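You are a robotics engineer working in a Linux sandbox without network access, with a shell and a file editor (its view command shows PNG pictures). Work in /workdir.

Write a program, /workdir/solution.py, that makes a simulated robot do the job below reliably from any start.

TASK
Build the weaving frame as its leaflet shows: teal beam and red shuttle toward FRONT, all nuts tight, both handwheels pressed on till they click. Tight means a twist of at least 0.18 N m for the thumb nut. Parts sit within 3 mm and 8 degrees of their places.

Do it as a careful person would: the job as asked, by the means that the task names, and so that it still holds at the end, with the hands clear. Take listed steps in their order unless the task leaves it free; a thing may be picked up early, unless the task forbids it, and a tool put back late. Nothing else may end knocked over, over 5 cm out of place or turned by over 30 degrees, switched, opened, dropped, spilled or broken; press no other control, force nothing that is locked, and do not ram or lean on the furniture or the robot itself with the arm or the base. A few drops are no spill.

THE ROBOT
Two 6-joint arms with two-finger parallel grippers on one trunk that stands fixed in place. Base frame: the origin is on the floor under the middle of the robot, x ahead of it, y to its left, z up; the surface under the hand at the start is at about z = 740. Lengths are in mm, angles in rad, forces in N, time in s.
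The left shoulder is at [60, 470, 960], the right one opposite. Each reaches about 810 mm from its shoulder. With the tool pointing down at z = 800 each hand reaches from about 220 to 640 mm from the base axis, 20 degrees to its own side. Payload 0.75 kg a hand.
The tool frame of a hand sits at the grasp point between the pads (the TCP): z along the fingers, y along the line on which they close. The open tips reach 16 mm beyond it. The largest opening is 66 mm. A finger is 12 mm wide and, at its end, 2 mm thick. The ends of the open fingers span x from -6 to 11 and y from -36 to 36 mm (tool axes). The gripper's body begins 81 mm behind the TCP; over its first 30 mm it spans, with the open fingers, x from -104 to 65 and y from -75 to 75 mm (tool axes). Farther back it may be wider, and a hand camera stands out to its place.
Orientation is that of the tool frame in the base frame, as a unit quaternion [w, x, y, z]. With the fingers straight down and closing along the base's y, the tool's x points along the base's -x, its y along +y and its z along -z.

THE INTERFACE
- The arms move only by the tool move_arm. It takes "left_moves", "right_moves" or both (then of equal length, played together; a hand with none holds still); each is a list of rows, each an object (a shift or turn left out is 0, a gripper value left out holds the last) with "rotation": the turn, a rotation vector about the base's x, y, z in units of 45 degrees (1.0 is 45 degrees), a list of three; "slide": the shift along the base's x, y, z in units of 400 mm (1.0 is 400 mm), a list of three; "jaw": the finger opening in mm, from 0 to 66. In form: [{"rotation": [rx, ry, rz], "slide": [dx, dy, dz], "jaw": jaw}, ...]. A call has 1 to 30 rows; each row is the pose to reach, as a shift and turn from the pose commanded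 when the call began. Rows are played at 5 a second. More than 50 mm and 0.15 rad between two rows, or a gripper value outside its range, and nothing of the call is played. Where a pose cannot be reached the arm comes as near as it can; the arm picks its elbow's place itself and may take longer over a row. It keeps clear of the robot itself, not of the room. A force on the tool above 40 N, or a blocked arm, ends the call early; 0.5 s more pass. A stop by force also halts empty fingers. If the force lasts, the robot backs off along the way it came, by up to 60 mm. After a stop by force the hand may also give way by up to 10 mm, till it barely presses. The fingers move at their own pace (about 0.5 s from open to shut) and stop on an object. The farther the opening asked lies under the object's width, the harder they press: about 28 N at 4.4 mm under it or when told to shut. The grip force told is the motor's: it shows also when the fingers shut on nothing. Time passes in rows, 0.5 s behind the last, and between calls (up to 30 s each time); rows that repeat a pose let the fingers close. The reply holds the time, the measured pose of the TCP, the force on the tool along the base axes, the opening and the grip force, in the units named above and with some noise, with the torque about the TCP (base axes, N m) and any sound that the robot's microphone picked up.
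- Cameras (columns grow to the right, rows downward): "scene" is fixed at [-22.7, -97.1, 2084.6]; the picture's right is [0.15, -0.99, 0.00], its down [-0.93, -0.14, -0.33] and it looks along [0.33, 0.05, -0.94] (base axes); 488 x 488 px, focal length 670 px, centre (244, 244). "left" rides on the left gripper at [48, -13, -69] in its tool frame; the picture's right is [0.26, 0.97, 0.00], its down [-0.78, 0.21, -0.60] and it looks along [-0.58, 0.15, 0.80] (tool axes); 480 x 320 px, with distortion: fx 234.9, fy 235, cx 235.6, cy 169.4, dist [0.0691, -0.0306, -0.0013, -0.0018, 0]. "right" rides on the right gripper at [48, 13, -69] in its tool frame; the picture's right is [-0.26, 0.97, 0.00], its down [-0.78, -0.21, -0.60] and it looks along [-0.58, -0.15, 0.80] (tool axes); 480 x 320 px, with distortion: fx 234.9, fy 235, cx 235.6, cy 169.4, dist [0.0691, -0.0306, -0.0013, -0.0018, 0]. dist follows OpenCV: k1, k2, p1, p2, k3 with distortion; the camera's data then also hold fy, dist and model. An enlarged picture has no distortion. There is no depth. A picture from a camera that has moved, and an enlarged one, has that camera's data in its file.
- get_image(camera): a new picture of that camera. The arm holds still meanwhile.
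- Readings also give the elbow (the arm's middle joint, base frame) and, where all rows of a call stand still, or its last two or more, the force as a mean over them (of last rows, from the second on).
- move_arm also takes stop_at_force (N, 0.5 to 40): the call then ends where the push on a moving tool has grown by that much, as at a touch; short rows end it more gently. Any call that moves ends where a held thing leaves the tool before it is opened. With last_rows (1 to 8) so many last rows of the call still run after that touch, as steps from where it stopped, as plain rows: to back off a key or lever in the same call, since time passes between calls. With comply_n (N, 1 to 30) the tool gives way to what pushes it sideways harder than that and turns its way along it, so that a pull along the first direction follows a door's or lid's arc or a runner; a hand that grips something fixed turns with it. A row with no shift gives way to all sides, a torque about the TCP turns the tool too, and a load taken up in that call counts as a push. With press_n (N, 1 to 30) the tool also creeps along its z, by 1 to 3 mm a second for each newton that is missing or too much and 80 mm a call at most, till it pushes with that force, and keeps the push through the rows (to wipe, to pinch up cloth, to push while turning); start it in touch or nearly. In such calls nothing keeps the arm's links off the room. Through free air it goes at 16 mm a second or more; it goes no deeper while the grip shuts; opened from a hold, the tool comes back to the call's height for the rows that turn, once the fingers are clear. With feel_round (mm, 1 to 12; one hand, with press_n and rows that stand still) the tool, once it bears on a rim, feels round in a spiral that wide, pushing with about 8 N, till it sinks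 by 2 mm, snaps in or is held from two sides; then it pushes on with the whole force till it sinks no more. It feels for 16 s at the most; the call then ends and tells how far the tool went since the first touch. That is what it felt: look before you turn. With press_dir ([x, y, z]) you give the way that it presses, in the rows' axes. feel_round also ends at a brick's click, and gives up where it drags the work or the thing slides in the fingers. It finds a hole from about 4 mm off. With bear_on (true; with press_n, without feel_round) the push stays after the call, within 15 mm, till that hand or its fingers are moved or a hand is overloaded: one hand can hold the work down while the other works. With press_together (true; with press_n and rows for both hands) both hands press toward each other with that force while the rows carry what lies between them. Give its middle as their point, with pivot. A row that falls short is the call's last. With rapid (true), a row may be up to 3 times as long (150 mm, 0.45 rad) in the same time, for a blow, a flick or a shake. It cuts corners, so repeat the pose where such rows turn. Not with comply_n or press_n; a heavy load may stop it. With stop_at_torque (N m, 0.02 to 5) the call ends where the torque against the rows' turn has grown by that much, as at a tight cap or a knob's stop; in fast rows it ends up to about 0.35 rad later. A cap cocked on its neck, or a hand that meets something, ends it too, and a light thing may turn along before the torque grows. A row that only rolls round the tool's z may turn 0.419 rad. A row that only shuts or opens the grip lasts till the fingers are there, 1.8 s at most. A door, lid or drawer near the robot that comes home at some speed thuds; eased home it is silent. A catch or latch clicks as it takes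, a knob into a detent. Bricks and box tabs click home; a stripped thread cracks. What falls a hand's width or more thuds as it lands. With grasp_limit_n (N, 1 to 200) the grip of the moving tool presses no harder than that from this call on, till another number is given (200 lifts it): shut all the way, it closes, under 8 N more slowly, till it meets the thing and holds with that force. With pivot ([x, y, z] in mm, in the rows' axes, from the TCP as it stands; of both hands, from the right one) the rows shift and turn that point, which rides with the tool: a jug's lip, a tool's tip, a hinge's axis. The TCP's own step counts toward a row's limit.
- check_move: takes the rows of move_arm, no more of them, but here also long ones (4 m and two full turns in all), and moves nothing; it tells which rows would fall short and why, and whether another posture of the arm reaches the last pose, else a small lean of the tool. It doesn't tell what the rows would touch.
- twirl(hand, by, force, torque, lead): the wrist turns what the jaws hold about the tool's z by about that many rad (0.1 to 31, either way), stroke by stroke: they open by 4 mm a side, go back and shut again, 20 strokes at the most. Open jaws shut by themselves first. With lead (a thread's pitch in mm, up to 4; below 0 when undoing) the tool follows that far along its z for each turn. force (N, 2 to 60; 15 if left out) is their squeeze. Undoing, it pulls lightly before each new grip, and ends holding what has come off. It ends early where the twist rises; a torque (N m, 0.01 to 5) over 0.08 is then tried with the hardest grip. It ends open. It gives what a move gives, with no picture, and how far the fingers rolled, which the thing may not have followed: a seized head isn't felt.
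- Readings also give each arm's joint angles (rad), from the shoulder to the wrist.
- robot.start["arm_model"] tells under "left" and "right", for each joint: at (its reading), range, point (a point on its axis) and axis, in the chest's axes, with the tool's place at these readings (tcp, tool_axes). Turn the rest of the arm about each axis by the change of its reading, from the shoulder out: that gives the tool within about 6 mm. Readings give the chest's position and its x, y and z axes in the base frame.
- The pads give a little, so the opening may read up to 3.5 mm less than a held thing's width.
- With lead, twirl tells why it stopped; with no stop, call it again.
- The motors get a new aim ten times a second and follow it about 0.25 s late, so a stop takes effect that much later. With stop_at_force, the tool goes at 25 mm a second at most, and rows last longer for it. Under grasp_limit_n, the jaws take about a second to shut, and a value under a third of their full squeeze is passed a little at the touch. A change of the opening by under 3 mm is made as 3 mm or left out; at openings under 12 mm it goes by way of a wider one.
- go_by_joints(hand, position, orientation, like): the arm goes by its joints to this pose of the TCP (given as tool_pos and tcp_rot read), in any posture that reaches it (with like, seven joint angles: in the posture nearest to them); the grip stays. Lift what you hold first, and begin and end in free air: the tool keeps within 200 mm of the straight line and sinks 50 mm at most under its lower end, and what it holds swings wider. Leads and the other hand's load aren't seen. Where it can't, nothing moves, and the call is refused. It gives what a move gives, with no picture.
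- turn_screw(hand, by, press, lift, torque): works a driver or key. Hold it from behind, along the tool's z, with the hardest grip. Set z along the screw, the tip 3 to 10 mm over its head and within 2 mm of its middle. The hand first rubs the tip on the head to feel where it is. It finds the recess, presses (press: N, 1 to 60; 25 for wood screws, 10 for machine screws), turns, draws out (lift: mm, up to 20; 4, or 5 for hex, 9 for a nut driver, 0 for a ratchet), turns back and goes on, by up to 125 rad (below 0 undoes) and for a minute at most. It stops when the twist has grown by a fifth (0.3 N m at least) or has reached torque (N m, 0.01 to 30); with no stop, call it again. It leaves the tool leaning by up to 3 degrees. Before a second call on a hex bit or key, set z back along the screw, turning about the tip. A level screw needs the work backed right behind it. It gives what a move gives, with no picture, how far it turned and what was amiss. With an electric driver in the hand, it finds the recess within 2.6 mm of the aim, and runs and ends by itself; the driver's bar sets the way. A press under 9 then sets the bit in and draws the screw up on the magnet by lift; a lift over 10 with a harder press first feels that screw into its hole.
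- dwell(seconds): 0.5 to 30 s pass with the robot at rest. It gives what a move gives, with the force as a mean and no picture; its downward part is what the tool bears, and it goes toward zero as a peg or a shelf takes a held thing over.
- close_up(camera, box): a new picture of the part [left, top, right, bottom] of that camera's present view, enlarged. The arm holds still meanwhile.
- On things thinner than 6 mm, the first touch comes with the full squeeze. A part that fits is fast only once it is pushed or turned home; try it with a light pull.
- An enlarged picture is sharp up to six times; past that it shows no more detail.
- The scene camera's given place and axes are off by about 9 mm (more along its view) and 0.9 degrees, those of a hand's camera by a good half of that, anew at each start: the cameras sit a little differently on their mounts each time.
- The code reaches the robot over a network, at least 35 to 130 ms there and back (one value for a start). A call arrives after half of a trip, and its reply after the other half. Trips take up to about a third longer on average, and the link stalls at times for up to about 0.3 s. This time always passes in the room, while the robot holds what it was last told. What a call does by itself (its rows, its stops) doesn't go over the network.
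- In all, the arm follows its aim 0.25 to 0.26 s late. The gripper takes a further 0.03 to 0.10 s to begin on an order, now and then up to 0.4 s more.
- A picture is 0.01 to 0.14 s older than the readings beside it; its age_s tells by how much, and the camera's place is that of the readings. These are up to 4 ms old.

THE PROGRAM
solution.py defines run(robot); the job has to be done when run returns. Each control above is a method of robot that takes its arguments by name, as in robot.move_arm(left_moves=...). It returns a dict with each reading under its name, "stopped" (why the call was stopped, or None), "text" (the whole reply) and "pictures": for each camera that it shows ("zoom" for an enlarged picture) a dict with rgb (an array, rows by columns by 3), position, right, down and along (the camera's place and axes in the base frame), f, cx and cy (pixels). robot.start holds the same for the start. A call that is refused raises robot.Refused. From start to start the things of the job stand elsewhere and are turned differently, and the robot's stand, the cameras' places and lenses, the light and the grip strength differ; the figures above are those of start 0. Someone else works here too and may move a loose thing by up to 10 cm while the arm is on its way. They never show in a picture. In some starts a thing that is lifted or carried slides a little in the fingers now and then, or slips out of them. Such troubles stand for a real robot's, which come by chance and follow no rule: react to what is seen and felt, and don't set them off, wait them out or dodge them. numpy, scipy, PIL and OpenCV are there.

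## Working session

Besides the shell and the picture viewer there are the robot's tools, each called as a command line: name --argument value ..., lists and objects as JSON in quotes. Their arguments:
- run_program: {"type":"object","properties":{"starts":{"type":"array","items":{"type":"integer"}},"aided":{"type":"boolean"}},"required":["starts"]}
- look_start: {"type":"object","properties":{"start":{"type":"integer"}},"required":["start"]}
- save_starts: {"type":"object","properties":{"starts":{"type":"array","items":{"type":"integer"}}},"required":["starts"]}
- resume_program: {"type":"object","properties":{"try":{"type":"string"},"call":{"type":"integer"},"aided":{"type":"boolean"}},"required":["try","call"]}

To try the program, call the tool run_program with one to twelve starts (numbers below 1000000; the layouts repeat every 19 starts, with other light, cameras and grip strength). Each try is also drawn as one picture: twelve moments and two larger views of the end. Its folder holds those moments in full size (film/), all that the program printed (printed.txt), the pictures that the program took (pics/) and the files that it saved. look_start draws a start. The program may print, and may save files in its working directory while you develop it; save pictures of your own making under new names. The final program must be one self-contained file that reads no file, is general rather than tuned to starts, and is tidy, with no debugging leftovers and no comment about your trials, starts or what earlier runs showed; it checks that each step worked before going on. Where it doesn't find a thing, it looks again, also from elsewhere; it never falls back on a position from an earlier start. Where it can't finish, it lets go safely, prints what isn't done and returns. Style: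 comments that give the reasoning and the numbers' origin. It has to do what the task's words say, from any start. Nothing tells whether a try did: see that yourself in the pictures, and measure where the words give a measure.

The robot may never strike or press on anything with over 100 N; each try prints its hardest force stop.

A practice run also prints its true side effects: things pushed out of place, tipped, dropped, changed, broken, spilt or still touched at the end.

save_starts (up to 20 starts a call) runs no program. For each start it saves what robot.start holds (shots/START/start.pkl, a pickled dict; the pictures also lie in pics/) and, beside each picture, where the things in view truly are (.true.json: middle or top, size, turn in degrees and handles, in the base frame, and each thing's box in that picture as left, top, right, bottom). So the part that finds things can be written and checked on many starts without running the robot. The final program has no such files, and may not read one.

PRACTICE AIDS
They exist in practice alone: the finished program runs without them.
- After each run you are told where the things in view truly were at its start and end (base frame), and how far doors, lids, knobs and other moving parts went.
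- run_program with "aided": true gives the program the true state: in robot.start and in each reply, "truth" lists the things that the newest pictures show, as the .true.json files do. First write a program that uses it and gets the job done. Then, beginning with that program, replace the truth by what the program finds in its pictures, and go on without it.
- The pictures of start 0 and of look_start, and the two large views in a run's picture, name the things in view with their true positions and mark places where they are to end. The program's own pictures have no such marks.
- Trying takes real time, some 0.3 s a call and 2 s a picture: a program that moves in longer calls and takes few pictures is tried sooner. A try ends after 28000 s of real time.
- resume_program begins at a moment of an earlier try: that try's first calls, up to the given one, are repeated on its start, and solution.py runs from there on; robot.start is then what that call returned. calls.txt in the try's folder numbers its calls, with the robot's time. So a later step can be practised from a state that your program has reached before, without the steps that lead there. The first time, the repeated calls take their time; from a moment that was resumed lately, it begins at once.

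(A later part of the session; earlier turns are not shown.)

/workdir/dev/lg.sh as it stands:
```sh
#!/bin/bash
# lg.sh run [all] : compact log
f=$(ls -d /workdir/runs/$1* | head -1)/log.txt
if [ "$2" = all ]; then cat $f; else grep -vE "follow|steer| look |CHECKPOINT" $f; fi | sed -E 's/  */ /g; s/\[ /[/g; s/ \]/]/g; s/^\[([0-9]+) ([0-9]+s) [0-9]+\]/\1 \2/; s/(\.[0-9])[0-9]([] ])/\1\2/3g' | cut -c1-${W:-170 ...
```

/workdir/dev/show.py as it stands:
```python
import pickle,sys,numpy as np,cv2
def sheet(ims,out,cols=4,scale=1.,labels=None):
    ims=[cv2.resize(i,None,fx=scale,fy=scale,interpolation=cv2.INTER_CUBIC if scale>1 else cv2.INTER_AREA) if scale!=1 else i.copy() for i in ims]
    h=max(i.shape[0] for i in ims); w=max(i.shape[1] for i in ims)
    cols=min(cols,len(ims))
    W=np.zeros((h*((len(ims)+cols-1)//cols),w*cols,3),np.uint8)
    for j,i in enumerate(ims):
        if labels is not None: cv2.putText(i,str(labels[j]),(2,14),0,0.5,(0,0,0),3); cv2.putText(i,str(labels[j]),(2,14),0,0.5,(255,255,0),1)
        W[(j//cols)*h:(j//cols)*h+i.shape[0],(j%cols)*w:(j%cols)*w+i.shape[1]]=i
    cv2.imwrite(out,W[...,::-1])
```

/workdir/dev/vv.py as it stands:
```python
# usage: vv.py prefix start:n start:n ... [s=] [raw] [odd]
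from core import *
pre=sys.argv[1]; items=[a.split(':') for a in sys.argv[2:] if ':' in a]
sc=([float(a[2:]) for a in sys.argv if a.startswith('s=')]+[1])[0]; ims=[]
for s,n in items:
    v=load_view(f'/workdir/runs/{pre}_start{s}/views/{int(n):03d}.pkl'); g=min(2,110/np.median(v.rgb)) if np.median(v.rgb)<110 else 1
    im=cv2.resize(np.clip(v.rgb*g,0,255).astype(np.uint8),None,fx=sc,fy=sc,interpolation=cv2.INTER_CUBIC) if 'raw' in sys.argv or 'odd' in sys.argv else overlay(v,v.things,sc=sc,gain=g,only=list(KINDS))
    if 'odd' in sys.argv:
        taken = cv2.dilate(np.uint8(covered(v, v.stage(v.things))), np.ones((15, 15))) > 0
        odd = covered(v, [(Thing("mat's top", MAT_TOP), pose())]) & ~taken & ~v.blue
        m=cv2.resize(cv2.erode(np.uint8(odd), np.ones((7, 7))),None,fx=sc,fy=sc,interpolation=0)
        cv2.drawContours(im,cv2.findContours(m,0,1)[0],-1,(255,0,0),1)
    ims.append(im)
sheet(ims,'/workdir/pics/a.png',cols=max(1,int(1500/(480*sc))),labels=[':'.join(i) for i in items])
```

```bash
cd /workdir; cat src/j_grasps.py; sed -n 275,285p src/k_handling.py
```

```text
# ======================================================================================
# The ways to hold each part, and which of them an arm can use at a given place.
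# ======================================================================================

PINCH = np.array([3.4, 0.0, 13.0])  # between the fingertips, 3 mm short of their ends
HOVER = 45.0  # so far off a grasp, the fingers are clear of the part
ALL_ROUND = range(-165, 181, 15)
ASLANT = (-55, -45, -30, -15, 0, 15, 30, 45, 55)
# How far each finger opens beyond the part, the margin that it then keeps from other things,
# and the cost of that. Costs count in about a half of what it takes to move a part once.
PLAYS = [(9.0, 3.5, 0.0), (6.0, 2.0, 0.3), (4.0, 2.0, 0.6), (3.0, 0.8, 1.2)]


def grasps_at(point, closing, width, leans, deeper=0.0, cost=0.0):
    """Tool poses that pinch a part at a point, leaning about the closing line by so many
    degrees, with the camera on either side. Round parts are taken deeper in the fingers."""
    for lean, flip in itertools.product(leans, (1, -1)):
        pointing = turn(closing * lean * DEG) @ (EY if closing[2] else -EZ)
        axes = np.c_[np.cross(flip * closing, pointing), flip * closing, pointing]
        yield pose(point - axes @ (PINCH - EZ * deeper), axes), width, cost


class Grasps:
    def __init__(self, name, axis, folds, *families):
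        """The part looks the same after each of so many turns about the axis: its twins."""
        self.twins = np.array([spin(axis, 2 * np.pi * k / folds) for k in range(folds)])
        # The gripper's body must keep off the part itself, too.
        kept = [grasp for grasp in itertools.chain(*families) if all(
            (carry(grasp[0], BODY_SKIN) @ s.normals.T - s.offsets).max(1).min() > 6
            for s in SHAPES[name].solids)]
        self.poses, self.widths, self.costs = (np.array(column) for column in zip(*kept))

    def nearest(self, tool, number):
        """The number and twin of the grasp that comes nearest to a tool pose in the part's
        frame. The present number stands unless another is clearly nearer."""
        pinches = (self.twins @ self.poses[:, None] @ pose(PINCH)).reshape(-1, 4, 4)
        off = np.linalg.norm(gap(pinches, tool @ pose(PINCH)) * (1, 1, 1, 60, 60, 60), axis=1)
        off = off.reshape(len(self.poses), -1)
        off[number] -= 4
        number, twin = np.unravel_index(off.argmin(), off.shape)
        return number, self.twins[twin]


def beam_grasps(name):
    return Grasps(name, EY, 36, *[grasps_at((0, y, 0), EX, 29, ASLANT[1:-1], 5, abs(y) / 60)
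                                  for y in (-25, 0, 25)])


def slat_grasps(name, z, width):
    return Grasps(name, EZ, 2, *[grasps_at((0, y, z), EX, width, ASLANT, 0, abs(y) / 80)
                                 for y in (-40, -20, 0, 20, 40)])


# For turning, a nut lies along the wrist's last joint, in the middle of the pads: near their
# edge it is squeezed out as the twist grows.
NUT_TWIRL = shift(3, 0, 21.5) @ DOWN
# A side is held by one of the posts between its slots.
POSTS = [(-46.5, 0.5), (-15.5, 0.0), (15.5, 0.0), (46.5, 0.5)]
GRASPS = {
    "side": Grasps("side", EZ, 2, *[grasps_at((x, 0, 33), EY, 20, ASLANT, 0, cost)
                                    for x, cost in POSTS]),
    "teal beam": beam_grasps("teal beam"),
    "cream beam": beam_grasps("cream beam"),
    # Held by its ends, a cap can be rolled upright; from its back, only if it is taken high.
    "cap": Grasps("cap", EZ, 1, grasps_at((14, 0, 6.5), EY, 20, ALL_ROUND),
                  grasps_at((15, 0, 6.5), EX, 56, ALL_ROUND, 0, 0.4),
                  grasps_at((15, 0, 3.5), EX, 56, (-142, -135, -128, 128, 135, 142), 0, 0.4),
                  grasps_at((8, 0, 6), EZ, 12, ALL_ROUND, 0, 0.4),
                  # At the end of the reach, the leaning fingers get at its nearer upper edge.
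                  *[grasps_at((x, 0, 9), closing, width, (-46, -38, 38, 46), 0, 1.5)
                    for x, closing, width in ((4, EY, 20), (26, EY, 20), (15, EX, 56))],
                  *[grasps_at((x, y, z), EZ, width, both(lean), 0, 1.5)
                    for x, z, width in ((-3, 6, 12), (29, 3, 18)) for y, lean in ((-3, 44), (3, 136))]),
    "nut": Grasps("nut", EZ, 12, grasps_at((0, 0, 9), EY, 25.5, ALL_ROUND, 2.5),
                  [(NUT_TWIRL, 25.5, 0.0)]),
    "wheel": Grasps("wheel", EY, 72, grasps_at((0, -1, -2), EX, 39.8, range(-90, 91, 15))),
    "heddle": slat_grasps("heddle", 70, 8),
    "shed stick": slat_grasps("shed stick", 21, 6),
    "shuttle": slat_grasps("shuttle", 22, 6),
}


def backed_off(tools, distance):
    """Tool poses moved off their grasps, as steeply upward as the fingers' faces allow."""
    closing, moved = tools[..., :3, 1], tools.copy()
    moved[..., :3, 3] += distance * unit(EZ - closing * closing[..., 2:])
    return moved


def strain(arm, tools):
    """The cost of these tool poses for the arm, regardless of what stands about. It grows
    with the tool's lean, the camera's, and toward the limits of the joints."""
    q = arm.model.joints(np.array([tools, backed_off(tools, HOVER)]))
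    # A nearly stretched arm steers poorly; keeping the elbow bent costs only 8 mm of reach.
    spare = np.minimum(np.minimum(arm.spare(q[0]), arm.spare(q[1])), q[..., 2].min(0) - 0.6)
    steep = -tools[:, 2, 2]
    sight = -tools[:, 2, :3] @ unit(PINCH - arm.model.mount()[:3, 3])
    cost = 1.5 * (1 - steep) + 1.2 * (1 - sight) + 1.2 * np.clip(1 - spare / 0.25, 0, 1) ** 2
    return np.where(spare > 0.01, cost, np.inf)


def squeeze(tools, width, heights):
    """The cost of fitting the hand in at these poses, and the opening to come in with."""
    cost, opening = np.full(len(tools), np.inf), np.zeros(len(tools))
    left = np.flatnonzero(heights.clear(tools, BODY_SKIN, 6.0))
    for play, margin, price in PLAYS:
        wide = min(width + 2 * play, WIDEST)
        fits = heights.clear(tools[left], finger_points(wide), margin)
        cost[left[fits]], opening[left[fits]] = price, wide
        left = left[~fits]
    return cost, opening


def bearable(arm, tools, heights):
    """The plan's margins are there to take up what a load lies off its intended grasp.
    Whether these true tool poses stay within them."""
    return (arm.reaches(tools) > -0.03) & heights.clear(tools, BODY_SKIN, 0.8)


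def holds(arm, name, stances, heights, wanted=True):
    """The cost of holding a part at each stance, by each grasp, as each of its twins.
    Without an arm, only the hand is considered."""
    grasps = GRASPS[name]
    tools = np.array(stances)[:, None, None] @ (grasps.twins @ grasps.poses[:, None])
    # The tool leans by 57 degrees at the most, and its closing line by 33.
    able = (tools[..., 2, 2] < -0.55) & (np.abs(tools[..., 2, 1]) < 0.55)
    able &= np.asarray(wanted)[..., None]
    cost = np.where(able, grasps.costs[:, None], np.inf)
    if arm is not None and able.any():
        cost[able] += strain(arm, tools[able])
    for width in set(grasps.widths):
        some = np.isfinite(cost) & (grasps.widths == width)[:, None]
        cost[some] += squeeze(tools[some], width, heights)[0]
    return cost


# ======================================================================================
# The leaflet's steps, and planning how a part gets to its seat.
# ======================================================================================

AXLE_Z = BOARD + SLOTS[2][2] + 6  # a beam's stubs, 12 mm thick, lie on the floors of their slots
SIDE_TOP = BOARD + SIDE_HEIGHT
WHEEL_Y = -89.0
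APPROACH = 24.0  # a wheel starts so far short of its seat; its bore meets the stub at 12.5
CORNERS = list(itertools.product(both(STUD_X), both(STUD_Y)))
STEPS = [
    [("side", shift(0, y, BOARD)) for y in both(STUD_Y)],
    [("teal beam", shift(-BEAM_X, 0, AXLE_Z)), ("cream beam", shift(BEAM_X, 0, AXLE_Z))],
    [("cap", flat(x, y, SIDE_TOP, np.pi * (x > 0))) for x, y in CORNERS],
    [("nut", shift(x, y, SIDE_TOP + CAP_HEIGHT)) for x, y in CORNERS],
    [("wheel", shift(x, WHEEL_Y, AXLE_Z)) for x in both(BEAM_X)],
    [("heddle", shift(z=BOARD + SLOTS[0][2]))],
    [("shuttle", shift(-STICK_X, 0, BOARD + SLOTS[1][2])),
     ("shed stick", shift(STICK_X, 0, BOARD + SLOTS[1][2]))],
]
# How far above their seats parts are planned to be let go. A nut slips on its stud's tip by
# some 2.5 mm before the thread takes. The sticks are put right down, but there a finger that
# opens leans on the heddle, which the plan would not allow.
LET_GO = {"shuttle": 7.0, "shed stick": 7.0, "nut": 6.5}
# How a part can be set down on the mat for a while, and at what cost.
PARKING = {
    "side": [(UPRIGHT, 0)],
    "cap": [(UPRIGHT, 0), (ON_SIDE, 0.3), (ON_OTHER_SIDE, 0.3), (UPSIDE_DOWN, 0.3)],
    "nut": [(UPRIGHT, 0), (ON_SIDE, 2)],
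    "wheel": [(ON_SIDE, 0.5), (ON_OTHER_SIDE, 0.5)],
}
MOVE_COST = 2.0


class Seat:
    def __init__(self, step, name, T):
        self.step, self.name, self.T = step, name, T
        self.part, self.tried = None, False
        self.done = False  # a nut has to be tight as well
        self.felt = False  # whether a slat was taken anew, and felt to be between the sides

    @property
    def last_held(self):
        """The part's pose when the hand lets go, in the base's frame."""
        return shift(z=LET_GO.get(self.name, 0)) @ self.T

    @property
    def grasps(self):
        """Which grasps will do: a nut is turned about the tool's own axis, and a wheel is
        pushed from behind."""
        poses = GRASPS[self.name].poses
        if self.name == "nut":
            return np.arange(len(poses)) == len(poses) - 1
        return (poses[:, 1, 2] > 0.2) | (self.name != "wheel")


def skewed(part, angle):
    """A turn about the upright through a part's middle, in the part's own frame."""
    return pose(part.shape.middle) @ spin(part.world[2, :3], angle) @ pose(-part.shape.middle)


class Move:
    """One arm takes a part by a grasp and sets it down at a goal: a seat or a parking place."""

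    def __init__(self, cost, arm, part, number, twin, goal, seat, skew):
        self.cost, self.arm, self.part, self.goal, self.seat = cost, arm, part, goal, seat
        grasps, self.number, self.skew = GRASPS[part.name], number, skew
        self.grasp, self.width = skewed(part, skew) @ grasps.poses[number], grasps.widths[number]
        self.twin = grasps.twins[twin]


def parking_places(name, heights, base, rng, count):
    """Random free places on the mat, and on the base's board if its pose is given, and what it
    costs to use each."""
    # Beams and slats can only go back to their holders; a wheel may, if a cradle is empty.
    places = [pose(place) for place in HOLDERS.get(name, ())
              if name != "wheel" or heights.under(np.array([place]), 1.0)[0] < 20]
    costs = [1.0 if name == "wheel" else 4.0] * len(places)
    grounds = [(pose(), MAT_HALF, 1.0)] + ([] if base is None else [(base @ shift(z=BOARD), 45, 0.3)])
    for (rest, cost), (ground, half, share) in itertools.product(PARKING.get(name, ()), grounds):
        rest = rest @ pose(-SHAPES[name].middle)
        rest[2, 3] -= carry(rest, SHAPES[name].corners)[:, 2].min()
        poses = hinge(2, rng.uniform(-np.pi, np.pi, 12 * count))
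        poses[:, :2, 3] = rng.uniform(-1, 1, (len(poses), 2)) * half
        poses = ground @ poses @ rest
        spots = SKINS[name] @ poses[:, :3, :3].swapaxes(1, 2) + poses[:, None, :3, 3]
        free = heights.under(spots, 12.0) < ground[2, 3] + 7.5
        free &= (np.abs(spots[..., :2]) < MAT_HALF - 8).all(2)
        chosen = poses[free.all(1)][:int(share * count / (1 + 2 * cost))]
        places += list(chosen)
        costs += [cost] * len(chosen)
    return places, np.array(costs, float)


def holds_as_it_lies(arm, part, stances, heights, wanted):
    """As holds, but a part that is in that hand counts as it truly lies there."""
    cost = holds(arm, part.name, stances, heights, wanted)
    if part.holder is arm:
        tools = np.array(stances)[:, None] @ GRASPS[part.name].twins @ inverse(part.T)
        able = bearable(arm, tools.reshape(-1, 4, 4), heights)
        cost[:, part.grasp][~able.reshape(len(stances), -1)] = np.inf
    return cost


def plan_move(bench, part, seats, places=(), prices=()):
    """The first move on the cheapest way of a part to one of the seats, by way of these
    parking places if that helps. With no seats, the way ends at a parking place."""
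    heights, name = bench.heights([part]), part.name
    stances = [bench.base.T @ seat.last_held for seat in seats] + list(places)
    numbers = np.arange(len(GRASPS[name].poses))
    # A cap that cannot be had otherwise is taken askew: across it, the fingers turn it as they shut.
    for skew in np.array([0, 20, -20, 33, -33]) * DEG:
        costs = [holds(arm, name, [part.world @ skewed(part, skew)], heights,
                       (GRASPS[name].widths <= 20) | (skew == 0) if arm.load is part.holder is None
                       else False)[0] for arm in bench.arms]
        if name != "cap" or part.holder is not None or np.isfinite(costs).any():
            break
    taking, setting = [], []  # by arm, grasp and twin; by arm, stance and grasp
    for arm, cost in zip(bench.arms, costs):
        if part.holder is arm:
            cost[part.grasp] = 0
        taking.append(cost + [[bench.grudges[part, arm, number]] for number in numbers])
        # A relay may go on by any grasp; otherwise only those count that can be had now.
        wanted = np.array([seat.grasps for seat in seats] + [numbers >= 0] * len(places))
        if not (len(seats) and len(places)):
            wanted &= np.isfinite(cost).any(1)
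        cost = holds_as_it_lies(arm, part, stances, heights, wanted)
        if name == "wheel" and seats:
            before = [bench.base.T @ shift(y=-APPROACH) @ seat.T for seat in seats]
            cost[:len(seats)] = np.maximum(
                cost[:len(seats)], holds_as_it_lies(arm, part, before, heights, wanted[:len(seats)]))
        setting.append(cost.min(2))
    taking, setting = np.array(taking), np.array(setting)
    for k, seat in enumerate(seats):
        setting[:, k] += [[bench.hindrance(arm, seat)] for arm in bench.arms]
    prices = np.r_[np.zeros(len(seats)), prices]
    to_go = np.where(np.arange(len(stances)) < (len(seats) or len(stances)), 0, np.inf)
    for _ in range(4):
        onward = (setting + (to_go + prices)[:, None]).min(1) + MOVE_COST
        to_go = np.minimum(to_go, (setting + onward[:, None]).min((0, 2)))
    arriving = setting + (to_go + prices)[:, None] + MOVE_COST
    total = taking + arriving.min(1)[..., None]
    a, number, twin = np.unravel_index(total.argmin(), total.shape)
    k = arriving[a, :, number].argmin()
    return Move(total.min(), bench.arms[a], part, number, twin, stances[k],
                seats[k] if k < len(seats) else None, skew)
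        part.T = slipped(lying, inverse(GRASPS[part.name].poses[move.number]))
        part.grasp, part.holder, arm.load = move.number, arm, part
        if move.seat is not None:
            move.seat.felt = perched and self.slide_in(arm, part.world, False)
            if move.seat.felt or part.name == "wheel" and self.at_seat(part, move.seat):
                return
        arm.line(shift(z=35) @ arm.tool, pace=12)
        self.check_load(arm, arm.look())

    def release(self, arm, opening):
        part = arm.load
```

```bash
cd /workdir; cat src/d_edges.py
```

```text
# ======================================================================================
# Measuring in pictures: the edges that the shapes predict are looked for across
# themselves, and poses are shifted until both agree. Poses are in the mat's frame.
# ======================================================================================

UNKNOWN = -1
LOG_FLOOR = 12.0  # keeps the grain of dark pixels out of their logarithm


def chroma(rgb):
    """Two colour coordinates that shading leaves nearly unchanged."""
    v = np.log(rgb + LOG_FLOOR)
    return v @ np.array([[1, -1.5], [0, 3], [-1, -1.5]], v.dtype)


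CHROMAS = chroma(PALETTE)
# How far a material's chroma may stray; the last entry is for an unknown background.
TONE_SPREAD = np.array([{"hole": 0.5, "mirror": 0.5, "brass": 0.25, "red": 0.35, "teal": 0.3,
                         "label": 0.25}.get(m, 0.16) for m in MATERIALS] + [9.0])
BRIGHTNESS = np.log(PALETTE.mean(1) + LOG_FLOOR)
TELLTALES = [MATERIALS.index(m) for m in ("hole", "label", "tongue")]


def bluish(rgb):
    """The mat is the only blue thing about."""
    v = cv2.GaussianBlur(rgb, (0, 0), 0.8) + 4
    return (v[..., 2] > 1.12 * v[..., 0]) & (v[..., 2] > 1.04 * v[..., 1]) & (v[..., 2] > 30)


class View:
    """An undistorted picture, the camera's pose, and what rode with the robot then."""

    def __init__(self, picture, T, tint=None):
        raw = picture["rgb"].astype(np.float32)
        self.f, self.T = picture["f"], T
        self.centre = np.array([picture["cx"], picture["cy"]]) - 0.5
        self.size = np.array(raw.shape[1::-1])
        self.blue = bluish(raw)
        self.tint = np.ones(3) if tint is None else tint
        if self.blue.mean() > 0.04:
            gain = PALETTE[0] / np.median(raw[self.blue], 0)
            self.tint = gain / gain.mean()
        self.rgb = raw * self.tint.astype(np.float32)
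        self.riders = []  # the hands and their loads at that moment, as (thing, pose)

    def project(self, points):
        c = (points - self.T[:3, 3]) @ self.T[:3, :3]
        return c[..., :2] / np.maximum(c[..., 2:], 1.0) * self.f + self.centre

    def depth(self, points):
        return (points - self.T[:3, 3]) @ self.T[:3, 2]

    def rays(self, pixels):
        """Rays whose length counts depth along the camera's axis."""
        return np.c_[(pixels - self.centre) / self.f, np.ones(len(pixels))] @ self.T[:3, :3].T

    def holds(self, pixels, margin):
        return ((pixels >= margin) & (pixels <= self.size - 1 - margin)).all(-1)

    def colours(self, pixels, image=None):
        grid = pixels.reshape(len(pixels), -1, 2).astype(np.float32)
        image = self.rgb if image is None else image
        values = cv2.remap(image, grid, None, cv2.INTER_LINEAR, None, cv2.BORDER_REPLICATE)
        return values.reshape(pixels.shape[:-1] + image.shape[2:])

    def stage(self, things):
        """All that this picture may show, as (thing, pose) pairs."""
        taken = [thing for thing, _ in self.riders]
        return self.riders + [(t, t.T) for t in things if t.holder is None and t not in taken]


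def cast(stage, origin, rays):
    """What each ray meets first: depth, place in the stage, material and surface normal."""
    depth = np.full(len(rays), 1e5)
    which, material = np.full((2, len(rays)), UNKNOWN)
    normal = np.zeros((len(rays), 3))
    ways = unit(rays)

    def meets(towards, radius, subset):
        far = np.linalg.norm(towards)
        return far <= radius or ways[subset] @ towards > np.sqrt(far ** 2 - radius ** 2)

    everyone = np.arange(len(rays))
    for k, (thing, T) in enumerate(stage):
        shape = thing.shape
        near = everyone[meets(carry(T, shape.middle) - origin, shape.radius, everyone)].ravel()
        if not len(near):
            continue
        start = (origin - T[:3, 3]) @ T[:3, :3]
        for solid, centre, radius in zip(shape.solids, carry(T, shape.centres), shape.radii):
            chosen = near[meets(centre - origin, radius, near)].ravel()
            if not len(chosen):
                continue
            slope = rays[chosen] @ (T[:3, :3] @ solid.normals.T)
            slope[slope == 0] = 1e-12
            cross = (solid.offsets - solid.normals @ start) / slope
            entries = np.where(slope < 0, cross, -1e9)
            entry = entries.max(1)
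            leave = np.where(slope > 0, cross, 1e9).min(1)
            hit = (entry > 1) & (entry < leave) & (entry < depth[chosen])
            rows = chosen[hit]
            depth[rows], which[rows], material[rows] = entry[hit], k, solid.material
            normal[rows] = solid.normals[entries[hit].argmax(1)] @ T[:3, :3].T
    return depth, which, material, normal


def outline(view, shape, T, spacing):
    """Points on the creases and silhouettes that face the camera, with the direction
    across each in the picture, and the edge that each lies on."""
    sight = (view.T[:3, 3] - T[:3, 3]) @ T[:3, :3] - shape.ends.mean(1)
    facing = (np.einsum("eki,ei->ek", shape.sides, sight) > 0).sum(1)
    edges = np.flatnonzero((facing == 1) | ((facing == 2) & ~shape.round))
    ends = carry(T, shape.ends[edges])
    ahead = view.depth(ends).min(1) > 5
    edges, ends = edges[ahead], ends[ahead]
    along = np.diff(view.project(ends), axis=1)[:, 0]
    # Marks are spread evenly over all edges in a row, so that short facets get their share.
    bounds = np.r_[0, np.cumsum(np.minimum(np.linalg.norm(along, axis=1), 600))]
    marks = np.arange(spacing / 2, bounds[-1], spacing)
    k = np.searchsorted(bounds, marks) - 1
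    share = ((marks - bounds[k]) / (bounds[k + 1] - bounds[k]))[:, None]
    points = ends[k, 0] * (1 - share) + ends[k, 1] * share
    return points, unit(along[k])[:, ::-1] * (1, -1), edges[k]


class Marks:
    """Points on lines of known shape, each with the places across its line where the
    picture shows such a line (found, in px) and how much they look like it (likeness)."""

    STEP = 0.5  # px between the samples of a profile

    def _peaks(self, signal, span):
        """Keeps the signal's maxima that lie within the span, to a fraction of a step."""
        places = (np.arange(signal.shape[1]) - signal.shape[1] // 2) * self.STEP
        before, after = np.roll(signal, 1, 1), np.roll(signal, -1, 1)
        peak = (signal >= before) & (signal > after) & (np.abs(places) < span[:, None])
        peak[:, [0, -1]] = False
        bend = np.minimum(before - 2 * signal + after, -1e-6)
        self.found = places + np.clip((before - after) / bend / 2, -0.5, 0.5) * self.STEP
        self.likeness = self.likeness * peak

    def pull(self):
        """Pixels that each point moves across its edge per mm of shift in the room."""
        view = self.view
        lean = ((view.project(self.points) - view.centre) * self.across).sum(1) / view.f
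        return (np.c_[self.across, -lean] * self.scale[:, None]) @ view.T[:3, :3].T

    def jacobian(self, pivot):
        pull = self.pull()
        return np.c_[pull, np.cross(self.points - pivot, pull)]

    def nearest(self, predicted, blur):
        """For each point the best edge near its predicted offset: offset and weight."""
        weight = self.likeness / (1 + ((self.found - predicted[:, None]) / blur) ** 2) ** 2
        best = weight.argmax(1)[:, None]
        return (np.take_along_axis(v, best, 1)[:, 0] for v in (self.found, weight))


class Edges(Marks):
    """The visible edge points of one thing in one view, and how well each place across
    them looks like the expected edge."""

    def __init__(self, view, stage, thing, reach, spacing=4.0):
        own = [t for t, _ in stage].index(thing)
        self.view, self.T = view, stage[own][1]
        points, across, edge = outline(view, thing.shape, self.T, spacing)
        pixels = view.project(points)
        inside = view.holds(pixels, 4)
        points, across, pixels, edge = (v[inside] for v in (points, across, pixels, edge))
        depth, n = view.depth(points), len(points)
        # One ray tells whether the edge is hidden, and one to either side what it divides.
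        rays = view.rays(np.r_[pixels - 1.5 * across, pixels + 1.5 * across, pixels])
        met, which, material, normal = cast(stage, view.T[:3, 3], rays)
        spots, normal = (rays * met[:, None]).reshape(3, n, 3), normal.reshape(3, n, 3)[:2]
        hidden = met[2 * n:] < depth - 0.6
        met, which, material = (v.reshape(3, n)[:2] for v in (met, which, material))
        crowded = ((which != own) & (met < depth - 3 - 8 * depth / view.f)).any(0)
        bent = (normal[0] * normal[1]).sum(1) < 0.7
        stepped = np.abs(((spots[1] - spots[0]) * normal).sum(2)).min(0) > 1.5
        keep = (~hidden & ~crowded & (which == own).any(0)
                & ((material[0] != material[1]) | bent | stepped))
        self.points, self.across, self.edge = points[keep], across[keep], edge[keep]
        self.material, self.up = material[:, keep], normal[:, keep, 2]
        self.count = len(self.points)
        if self.count:
            self.scale = view.f / depth[keep]  # px per mm
            self._profile(pixels[keep], reach)

    def _profile(self, pixels, reach):
        """reach: how far to look, in mm."""
        span = np.clip(reach * self.scale, 2.5, 24)
        half = int(span.max() / self.STEP) + 1
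        line = np.arange(-half - 5, half + 6) * self.STEP
        middle = pixels[:, None] + self.across[:, None] * line[None, :, None]
        along = (self.across[:, ::-1] * (1, -1))[:, None]
        rgb = sum(self.view.colours(middle + along * s) for s in (-1, 0, 1)) / 3
        slope = np.linalg.norm(rgb[:, 7:-3] - rgb[:, 3:-7], axis=2)
        level = (rgb[:, 7:-3] + rgb[:, 3:-7]).mean(2) / 2
        strength = slope / (level + 30)
        tone = chroma(rgb)
        change = np.linalg.norm(np.diff(CHROMAS[self.material], axis=0)[0], axis=1)
        misfit = 0
        for material, found in zip(self.material, (tone[:, :-10], tone[:, 10:])):
            # Sheen and deep shade make a colour paler.
            pure = CHROMAS[material][:, None]
            share = np.clip((found * pure).sum(2) / (pure ** 2).sum(2), 0.6, 1.1)
            off = np.linalg.norm(found - share[..., None] * pure, axis=2)
            misfit = misfit + (off / (TONE_SPREAD[material] + 0.12 * change)[:, None]) ** 2
        # Light falls from above, so an upward face is brighter than an upright one. Where the
        # colours differ, they tell more than the brightness does, which shade may reverse.
        bright = BRIGHTNESS[self.material] + 0.5 * np.clip(self.up, 0, 1)
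        rise = np.where((self.material == UNKNOWN).any(0), 0, bright[1] - bright[0])
        found_rise = np.log((rgb[:, 9:-1].mean(2) + LOG_FLOOR) / (rgb[:, 1:-9].mean(2) + LOG_FLOOR))
        wrong_way = np.maximum(-found_rise * np.sign(rise)[:, None], 0)
        misfit = misfit + (wrong_way * (np.abs(rise) / (1 + (change / 0.5) ** 2))[:, None] / 0.06) ** 2
        self.likeness = strength ** 2 / (strength ** 2 + 0.15 ** 2) / (1 + misfit / 4) ** 2
        self._peaks(slope, span)
        # Edges between like surfaces often fail to show, and count less.
        self.expect = np.clip(change / 0.6 + np.abs(rise), 0.15, 1.0)
        self.expect[(self.material == MATERIALS.index("mirror")).any(0)] *= 0.6


def settle(rows, prior_step, prior_doubt, reach, step=None):
    """The step that brings marks onto what the pictures show, and its covariance.
    rows: (marks, jacobian) pairs. Far edges are let go as the estimate firms up."""
    prior = np.linalg.inv(prior_doubt)
    step = np.zeros(len(prior)) if step is None else step
    for share in (0.5, 0.35, 0.25, 0.15, 0.1):
        information, push = prior.copy(), prior @ prior_step
        for marks, slopes in rows:
            blur = np.maximum(share * reach * marks.scale, 0.6)
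            found, weight = marks.nearest(slopes @ step, blur[:, None])
            # Neighbouring points share their errors, so each counts as 0.7 px and 0.3 mm.
            weight = weight * marks.expect / (0.7 ** 2 + (0.3 * marks.scale) ** 2)
            information += (slopes.T * weight) @ slopes
            push += slopes.T @ (weight * found)
        step = np.linalg.solve(information, push)
    return step, np.linalg.inv(information)


def agreement(rows, step):
    """About the share of the expected edges that the pictures show; less where only few
    are expected. Holes, the label and a cap's tongue tell which way round a part lies, and
    count extra."""
    seen, expected = np.zeros((2, 1 + len(TELLTALES)))
    for marks, slopes in rows:
        _, weight = marks.nearest(slopes @ step, np.maximum(0.6 * marks.scale, 1.3)[:, None])
        counts = marks.expect * np.array([np.ones(marks.count)] + [
            (marks.material == material).any(0) for material in TELLTALES])
        seen += counts @ np.minimum(weight / 0.4, 1)
        expected += counts.sum(1)
    extra = (seen[1:] - expected[1:] / 2) / (expected[1:] + 3)
    return seen[0] / (expected[0] + 5) + 0.25 * extra.sum()


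def sweep(rows, steps, blur):
    """Tries all these steps and returns the one that lays most marks on likely edges."""
    score = np.zeros(len(steps))
    for marks, slopes in rows:
        some = np.arange(0, marks.count, 1 + marks.count // 150)
        width = max(blur * np.median(marks.scale) / marks.STEP, 1.5)
        spread = cv2.dilate(marks.likeness[some].astype(np.float32), np.ones((1, int(width) | 1)))
        spread = np.pad(cv2.GaussianBlur(spread, (4 * int(width) + 1, 1), width / 2), ((0, 0), (1, 1)))
        places = np.rint(slopes[some] @ steps.T / marks.STEP).astype(int) + spread.shape[1] // 2
        hits = np.take_along_axis(spread, np.clip(places, 0, spread.shape[1] - 1), 1)
        score += marks.expect[some] @ hits * marks.count / len(some)
    return steps[score.argmax()]


TURN_OVER = shift(z=CAP_HEIGHT / 2) @ spin(EX, np.pi) @ shift(z=-CAP_HEIGHT / 2)
CAP_FACE = np.array([(x, y, CAP_HEIGHT) for y in range(-6, 7, 3) for x in range(16, 41)], float)


def wrong_way_up(T, views, stages):
    """A cap's outline is much the same either way up. But along its plain face the brightness
    changes by under 0.1 in 2 mm, and by 0.25 or more at its tongue. Returns the share of the
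    views that speak against the cap's pose, out of those that can tell."""
    verdicts = []
    for view, stage in zip(views, stages):
        eye = carry(inverse(T), view.T[:3, 3]) - CAP_FACE.mean(0)
        points = carry(T if eye[2] > 0 else T @ TURN_OVER, CAP_FACE)
        pixels = view.project(points)
        if abs(unit(eye)[2]) > 0.5 and np.linalg.norm(eye) < 350 and view.holds(pixels, 3).all() and (
                cast(stage, view.T[:3, 3], view.rays(pixels))[0] > view.depth(points) - 1).all():
            light = np.log(view.colours(pixels).mean(1) + LOG_FLOOR).reshape(5, -1)
            step = np.abs(np.median(light[:, 2:] - light[:, :-2], 0)).max()
            verdicts.append(step > 0.24 if eye[2] > 0 else step < 0.12)
    return sum(verdicts) / max(len(verdicts), 1)


def fit(group, views, things, spread, reaches, poses=None, search=None, start=None):
    """Shifts and turns a group of things, as one, onto their edges in the views.

    start, spread: the first thing's pose beforehand and its covariance. poses: where to begin.
    search: steps to try out first. Returns the new poses, their covariance and the agreement."""
    poses = [thing.world for thing in group] if poses is None else poses
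    start = poses[0] if start is None else start
    others = [[(t, T) for t, T in view.stage(things) if t not in group] for view in views]
    for round_, reach in enumerate(reaches):
        rows = []
        for view, rest in zip(views, others):
            stage = rest + list(zip(group, poses))
            for thing in group:
                edges = Edges(view, stage, thing, reach, 3.0 if reach < 3 else 5.0)
                if edges.count:
                    rows.append((edges, edges.jacobian(poses[0][:3, 3])))
        step = None
        if search is not None and round_ == 0:
            step, reach = sweep(rows, search, 1.5), 3.0
        step, doubt = settle(rows, gap(poses[0], start), spread, reach, step)
        motion = nudge(poses[0], step) @ inverse(poses[0])
        poses = [motion @ T for T in poses]
    merit = agreement(rows, step)
    if group[0].name == "cap" and merit > 0.3:
        merit -= 0.5 * wrong_way_up(poses[0], views, others)
    return poses, doubt, merit
```

```bash
cd /workdir/dev; python vv.py 068 125:133 125:134 128:124 128:125 128:128 127:100 s=1.3; W=170 ./lg.sh 068_start127 all | grep -n -i -E "MOVE|TROUBLE|measure cap|found cap" | head -90
```

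```text
52:45 58s found cap 1.0 [158.8 316. 7.9] [0.39 -0.15 0.9] -152
53:45 58s found cap 0.97 [-95.1 316.8 7.2] [0.13 -0.0 0.9] 150
54:45 58s found cap 0.86 [-14. 293.5 9.9] [-0. 0.1 1.] 19
55:45 58s found cap 0.71 [-28.8 376.2 -1.5] [-0.13 0.0 0.9] -10
75:68 146s found cap 1.13 [-95.3 316.6 7.3] [0.14 -0.0 0.9] 150
76:68 146s found cap 1.08 [-14.2 293.6 10.1] [0. 0.08 1.] 19
77:68 146s found cap 1.01 [158.5 315.8 8.1] [0.39 -0.1 0.9] -152
78:68 146s found cap 0.82 [-28.3 376.9 -1.8] [-0.15 0.0 0.9] -9
80:68 146s MOVE side right 2.89 to [0. 70.] lean [0.5 0. -0.87]
167:133 234s MOVE side left 6.78 to [-24.16 -8.5 16.2] lean [0.7 0. -0.7]
200:158 269s MOVE side right 2.21 to [0. -70.] lean [0.26 0. -0.9]
244:187 308s MOVE teal beam right 2.21 to [-66. 0.] lean [0. 0.26 -0.9]
296:221 346s MOVE cream beam right 2.22 to [66. 0.] lean [0. 0.26 -0.9]
349:255 376s MOVE cap left 3.17 to [-95. 70.] lean [0.5 0. -0.87]
353:259 389s measure cap 1 tries 0 1.03 [-0.04 -0.0 -0.0 -18.3 -14.2 0.2]
363:266 395s measure cap 1 tries 0 0.78 [-0.05 0.3 -0.6 16.0 -8.3 7.8]
367:268 398s measure cap 1 tries 2 0.71 [0.07 0.3 -0.1 5.9 -3.4 7.6]
383:280 407s measure cap 1 tries 0 0.84 [0.06 0.3 0.1 7.2 2.6 6.3]
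402:296 420s measure cap 1 tries 5 0.66 [0.67 -0.3 -1.0 -8.5 7.7 -2.5]
406:296 420s MOVE nut right 2.21 to [-142.11 -283.1 0.0] lean [0.2 0. -0.9]
434:316 458s MOVE nut right 2.21 to [-146.62 -329.3 0.0] lean [0.2 0. -0.9]
467:340 498s MOVE nut right 2.33 to [67.91 -281.6 0.0] lean [0.2 0. -0.9]
494:360 537s MOVE cap right 8.66 to [95. -70.] lean [0. -0.72 -0.6]
498:363 544s measure cap 1 tries 0 1.05 [0.97 1.1 -1.0 0.2 -5.1 -10.4]
509:371 552s measure cap 1 tries 0 0.96 [0.6 1.06 1.3 0.7 -0.5 6.6]
513:373 557s measure cap 1 tries 0 0.95 [0.05 0.4 -0.0 -5.6 -2.9 0.9]
532:389 584s measure cap 1 tries 0 0.92 [-0.22 -0.1 0.1 0.5 -3.9 -1.1]
552:406 612s measure cap 1 tries 0 0.97 [-0.12 0.0 0.1 2.2 -4.5 0.3]
573:424 640s measure cap 1 tries 0 0.95 [0. 0.2 0.03 -4.9 -3.5 -5.3]
602:448 678s measure cap 1 tries 0 0.91 [-1.04 -1.5 0.5 -0.6 3.4 1.6]
620:461 689s measure cap 1 tries 0 0.93 [-0.32 0.5 -0.1 4.9 -0.0 4.7]
638:476 701s measure cap 1 tries 0 0.77 [-0.34 -0.2 -0.4 5.8 1.1 4.0]
678:505 742s MOVE cap left 9.71 to [95. 70.] lean [-0.72 0. -0.6]
682:509 755s measure cap 1 tries 0 0.91 [-0.27 -0.0 -0.3 -6.6 -5.2 -2.4]
692:516 762s measure cap 1 tries 0 0.97 [-1.51 0.6 0.2 14.3 4.6 5.3]
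696:519 772s measure cap 1 tries 0 0.83 [-0.63 0.0 -1.8 23.5 43.2 0.6]
716:535 785s measure cap 1 tries 0 0.92 [-0.04 -0.2 0.0 -4.6 -0.6 3.7]
736:552 799s measure cap 1 tries 0 0.82 [0.59 0.3 -0.8 -6.7 -0.1 -8.7]
808:605 868s MOVE cap left 19.03 to [-91.88 86.0 26.0] lean [0. 0.8 -0.5]
812:608 877s measure cap 1 tries 0 0.93 [3.05 -1.5 -1.6 -50.6 8.7 -30.0]
822:615 884s measure cap 1 tries 0 1.0 [0.6 -0.81 0.8 8.59 -0.4 -11.1]
825:618 894s measure cap 1 tries 0 0.76 [0.22 0.1 0.1 -2.1 3.1 -3.6]
833:624 900s measure cap 1 tries 8 0.65 [-0.13 -0.8 0.5 -170.9 -60.4 -5.6]
835:624 900s MOVE cap right 12.75 to [-119.32 -71.9 10.] lean [0.2 0.9 0.]
839:628 914s measure cap 1 tries 12 0.46 [0.43 -0.5 0.1 -43.5 -11.3 1.9]
840:628 914s TROUBLE the cap is not where it was 
854:640 938s found cap 0.6 [-84.3 -388.5 6.] [0.25 -0.33 0.9] -140
893:678 1170s TROUBLE not to be found: cap 
903:686 1190s found cap 0.63 [2.3 -418.4 1.6] [0. 0.87 -0.4] -167
940:722 1376s found cap 0.52 [-4.6 -425.4 -7.6] [0.01 -0.0 1.] -180
942:722 1376s MOVE cap right 10.74 to [-98.79 -88.2 6.] lean [0.6 0.4 -0.6]
945:724 1394s measure cap 1 tries 12 0.13 [1.89 -0.7 0.1 24.3 9.9 -86.4]
946:724 1394s TROUBLE the cap is not where it was 
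957:734 1411s TROUBLE no free way for the right arm 
970:746 1454s found cap 0.59 [-7.3 -420.8 -0.6] [-0.37 0.4 0.8] 6
973:749 1469s TROUBLE no free way for the right arm 
1031:804 1581s found cap 0.62 [107.2 -424.5 -9.7] [0. -0.36 0.9] -180
1069:842 1872s found cap 0.53 [-128.5 -423.6 -9.3] [0.02 -0.3 0.9] -2
1077:849 1919s TROUBLE not to be found: cap 
1136:902 2035s TROUBLE no free way for the right arm 
1197:957 2158s TROUBLE no free way for the right arm 
1262:1016 2328s found cap 0.58 [-30.1 -417.5 3.8] [-0. 0.89 -0.4] -177
1263:1016 2328s TROUBLE no free way for the right arm 
1321:1068 2436s found cap 0.64 [104.4 -423. -4.] [0.01 0.2 0.9] 180
1365:1111 2742s TROUBLE not to be found: cap 
1428:1168 2870s found cap 0.61 [20.7 -422.2 -5.8] [-0. 0.88 -0.4] 13
1434:1173 2884s found cap 0.51 [-95.6 -424. -6.4] [-0. -0.08 1.] 0
1469:1208 3178s TROUBLE not to be found: cap 
1530:1263 3302s TROUBLE no free way for the right arm 
1592:1319 3442s TROUBLE no free way for the right arm 
```

View /workdir/pics/a.png

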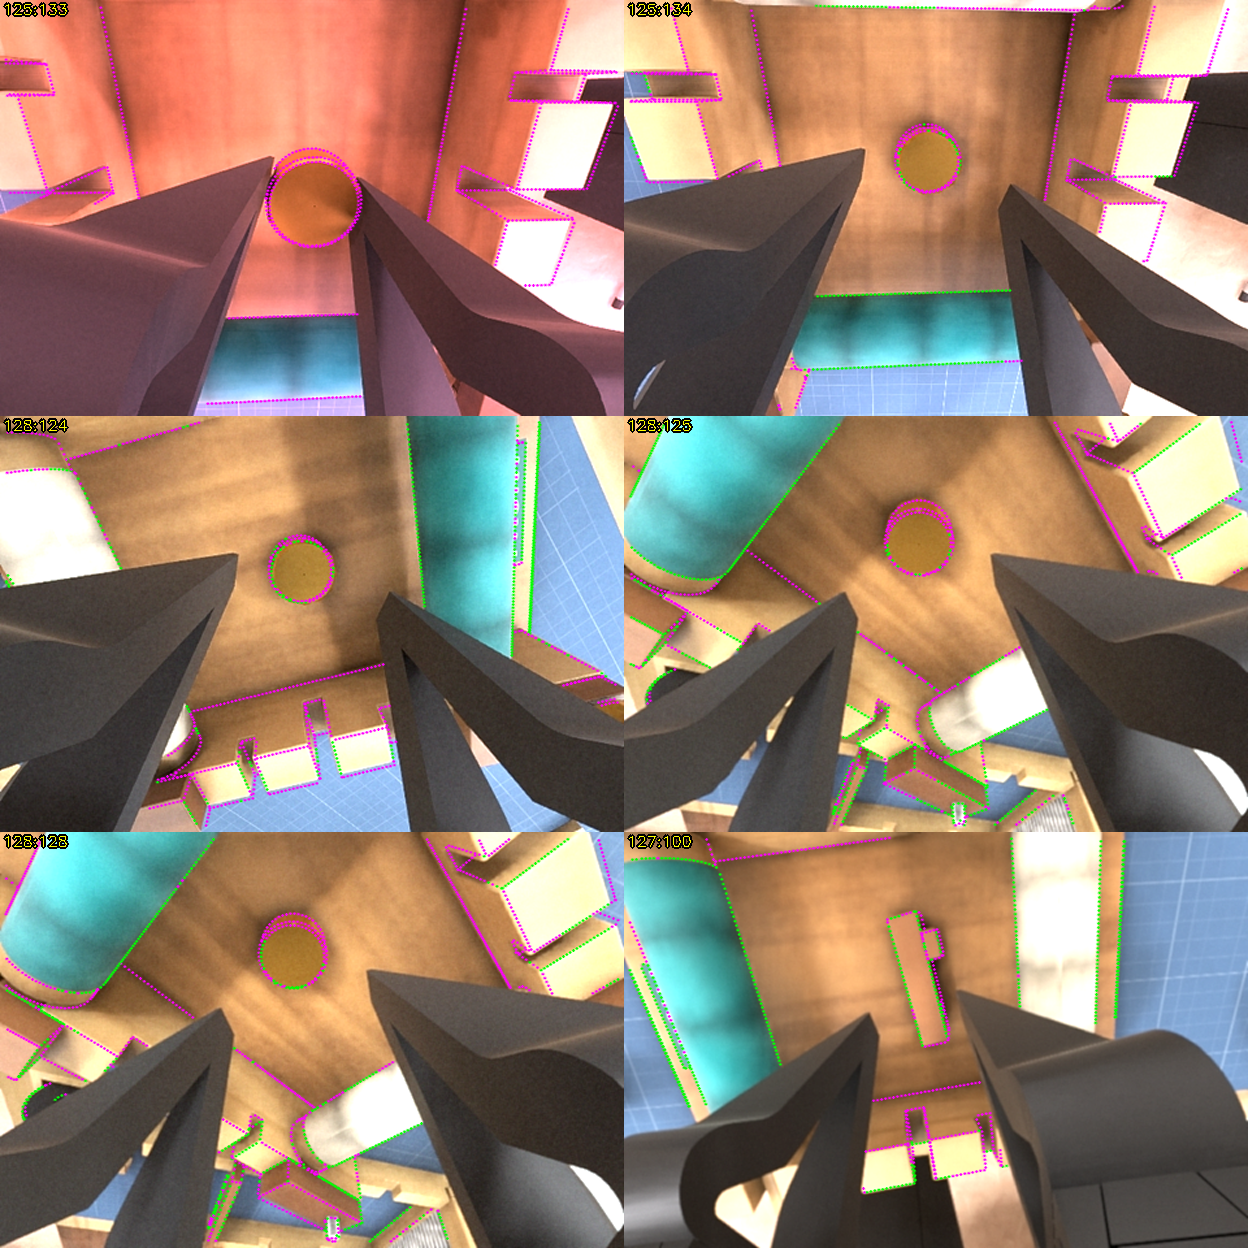

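```bash
cd /workdir/dev; cat core.py | head -80; cat t60.py | head -60; grep -n "tint" ../src/*.py
```

```text
import sys,os,pickle,time,json,glob
sys.path.insert(0,'/workdir/dev')
for f in sorted(glob.glob('/workdir/src/*.py')): exec(compile(open(f).read(),f,'exec'))
np.set_printoptions(suppress=True,linewidth=200)
def log(*a,view=None): print(*[round(float(x),2) if isinstance(x,(float,np.floating)) else np.round(x,2) if isinstance(x,np.ndarray) else x for x in a])
from show import sheet
campose=camera_pose; VERBOSE=False
def load_view(path):
    d=pickle.load(open(path,'rb')); d['rgb']=cv2.imdecode(d['rgb'],1) if d['rgb'].ndim<3 else d['rgb']; v=View(dict(rgb=d['rgb'],f=d['f'],cx=d['centre'][0]+.5,cy=d['centre'][1]+.5),d['T'],d['tint'])
    v.riders=[(Thing(n,fingers_shape(w) if n=='fingers' else BODY if n=='body' else SHAPES[n],T),T) for n,T,w in d['riders']]; v.things=[Thing(n,SHAPES[n],T) for n,T in d.get('things',[])]; return v
def overlay(view,things,sc=2,only=None,gain=1):
    im=cv2.resize(np.clip(view.rgb*gain,0,255).astype(np.uint8),None,fx=sc,fy=sc,interpolation=cv2.INTER_CUBIC)
    st=view.stage(things)
    for t,_ in st:
        if only and t.name not in only or t.name in('table','body'): continue
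        e=Edges(view,st,t,1.5,spacing=4./sc)
        if not e.count: continue
        off,w=e.nearest(np.zeros(e.count),1.3)
        for (u,v),ww in zip(view.project(e.points),w):
            cv2.circle(im,(int(round(((u+.5)*sc-.5)*16)),int(round(((v+.5)*sc-.5)*16))),12,(0,255,0) if ww>.25 else (255,0,255),-1,cv2.LINE_AA,4)
    return im
from off import *
import off
def full(path):
    b=load_full(path,Job); d=pickle.load(open(path,'rb'))
    for p,s in zip(b.parts,d['parts']):
        for k,v in s.items():
            if k not in('holder','seat'): setattr(p,k,v)
    for s,f in zip(b.seats,d['done']): s.done=f
    for s,f in zip(b.seats,d['tried']): s.tried=f
    b.surveyed=True
    for a in b.arms: a.opening=38 if a.load else 66
    return b
if __name__=='__main__':
  for run,c in (('47',973),('48',1001),('56',1266)):
    b=full(f'/workdir/runs/049_start{run}/state/{c}.pkl')
    m=b.best_move(False); arm=m.arm; wheel=m.part; seat=m.seat
    goal,op=b.best_twin(arm,b.base.T@seat.T)
    place=twin_like('wheel',b.base.T@shift(y=-24)@seat.T,goal); T=place@inverse(wheel.T)
    q=arm.model.joints(T); H=b.heights()
    print(run,b.base.T[:3,3],yaw_of(b.base.T)/DEG,'q',q,'spare',arm.spare(q),arm.reaches(goal@inverse(wheel.T)),'room',H.room(T[None],arm.outline()),H.room(T[None],BODY_SKIN),arm.q, T[:3,3])
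../src/d_edges.py:34:    def __init__(self, picture, T, tint=None):
../src/d_edges.py:40:        self.tint = np.ones(3) if tint is None else tint
../src/d_edges.py:43:            self.tint = gain / gain.mean()
../src/d_edges.py:44:        self.rgb = raw * self.tint.astype(np.float32)
../src/h_arm.py:43:        self.other = self.load = self.tint = None
../src/h_arm.py:336:        view = View(picture, self.model.camera(self.q), self.tint)
../src/h_arm.py:337:        self.tint, expected = view.tint, view.T
```

```bash
cd /workdir; cat dev/devlog.py; ls runs | tail -30; ls runs/068_start125 | head -20; ls runs/068_start125 | wc -l
```

```text
import pickle as _pk, time as _tm, os as _os
np.set_printoptions(suppress=True,linewidth=200)
_LOGF=open('log.txt','w'); _T0=_tm.time(); _LOG=dict(n=0,calls=0,clock=0.,last=None)
def log(*a,view=None):
    if view is not None:
        _LOG['n']+=1; view.number=_LOG['n']; a=(f'#{view.number}',)+a
        _os.makedirs('views',exist_ok=True)
        b=_LOG.get('bench')
        _pk.dump(dict(rgb=cv2.imencode('.png',np.clip(np.rint(view.rgb/view.tint),0,255).astype(np.uint8))[1],tint=view.tint,f=view.f,centre=view.centre,T=view.T,
          things=[(t.name,t.T) for t in b.things if t.holder is None] if b else [],
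          riders=[(t.name,T,2*t.shape.solids[1].corners[0,1] if t.name=='fingers' else None) for t,T in view.riders]),open(f'views/{view.number:03d}.pkl','wb'))
    print(f'[{_LOG["calls"]} {_LOG["clock"]:.0f}s {_tm.time()-_T0:.0f}]',*[round(float(x),2) if isinstance(x,(float,np.floating)) else np.round(x,2) if isinstance(x,np.ndarray) else x for x in a],flush=True,file=_LOGF)
class _Counted:
    def __init__(s,r): s.r=r; s.start=r.start; s.Refused=r.Refused
    def __getattr__(s,k):
        def f(**kw):
            if _tm.time()-_T0>_LOG.get('limit',7000): log('OUT OF TIME'); raise RuntimeError('dev time limit')
            rep=getattr(s.r,k)(**kw); _LOG['calls']+=1; _LOG['clock']=rep.get('clock',_LOG['clock']); _LOG['last']=rep
            odd=[l for l in rep['text'].splitlines() if l.strip() and 'joints allow' not in l and 'stops so far' not in l and not l.startswith(('left_','right_','chest','clock'))]
            if k not in('close_up','check_move') and (rep.get('stopped') or odd): log('   >>',repr(rep.get('stopped')),' | '.join(odd)[:400])
            return rep
        return f
def checkpoint(b):
    _os.makedirs('state',exist_ok=True)
    d=dict(calls=_LOG['calls'],parts=[{k:(v.name if k=='holder' and v else b.seats.index(v) if k=='seat' and v else v) for k,v in p.__dict__.items() if k!='shape'} for p in b.parts],
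      arms=[dict(model=a.model.__dict__,aim=a.aim,bias=a.bias,tint=a.tint,q=a.q) for a in b.arms],
      done=[s.done for s in b.seats],tried=[s.tried for s in b.seats],
      extra={k:v for k,v in b.__dict__.items() if isinstance(v,(np.ndarray,int,float))})
    _pk.dump(d,open(f'state/{_LOG["calls"]}.pkl','wb')); log('CHECKPOINT',_LOG['calls'])
def restore(cls,robot,path):
    d=_pk.load(open(path,'rb')); g=globals(); b=cls(robot)
    for a,s in zip(b.arms,d['arms']):
        a.model.__dict__.update(s['model']); a.read(robot.start); a.aim,a.bias,a.tint,a.q=s['aim'],s['bias'],s['tint'],s['q']
    for p,s in zip(b.parts,d['parts']):
        p.__dict__.update(s)
        if p.T is not None: p.T=pose(p.T[:3,3],Rotation.from_matrix(p.T[:3,:3]).as_matrix())
        if p.holder: p.holder=[a for a in b.arms if a.name==p.holder][0]; p.holder.load=p
        if p.seat is not None: p.seat=b.seats[p.seat]; p.seat.part=p
    for s,f in zip(b.seats,d.get('done',[s.part is not None for s in b.seats])): s.done=f
    for s,f in zip(b.seats,d.get('tried',[])): s.tried=f
    g['_T0']=_tm.time()
    b.surveyed=True; b.__dict__.update(d['extra']); _LOG['calls']=d['calls']; _LOG['bench']=b
    return b
064_start107
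064_start108
064_start109
064_start110
064_start111
066_start103
067_start112
067_start113
067_start114
067_start115
067_start116
067_start117
067_start118
067_start119
067_start120
067_start121
067_start122
067_start123
068_start124
068_start125
068_start126
068_start127
068_start128
068_start129
068_start130
068_start131
068_start132
068_start133
068_start134
068_start135
calls.txt
film
film.png
log.txt
pics
printed.txt
solution.py
state
views
9
```

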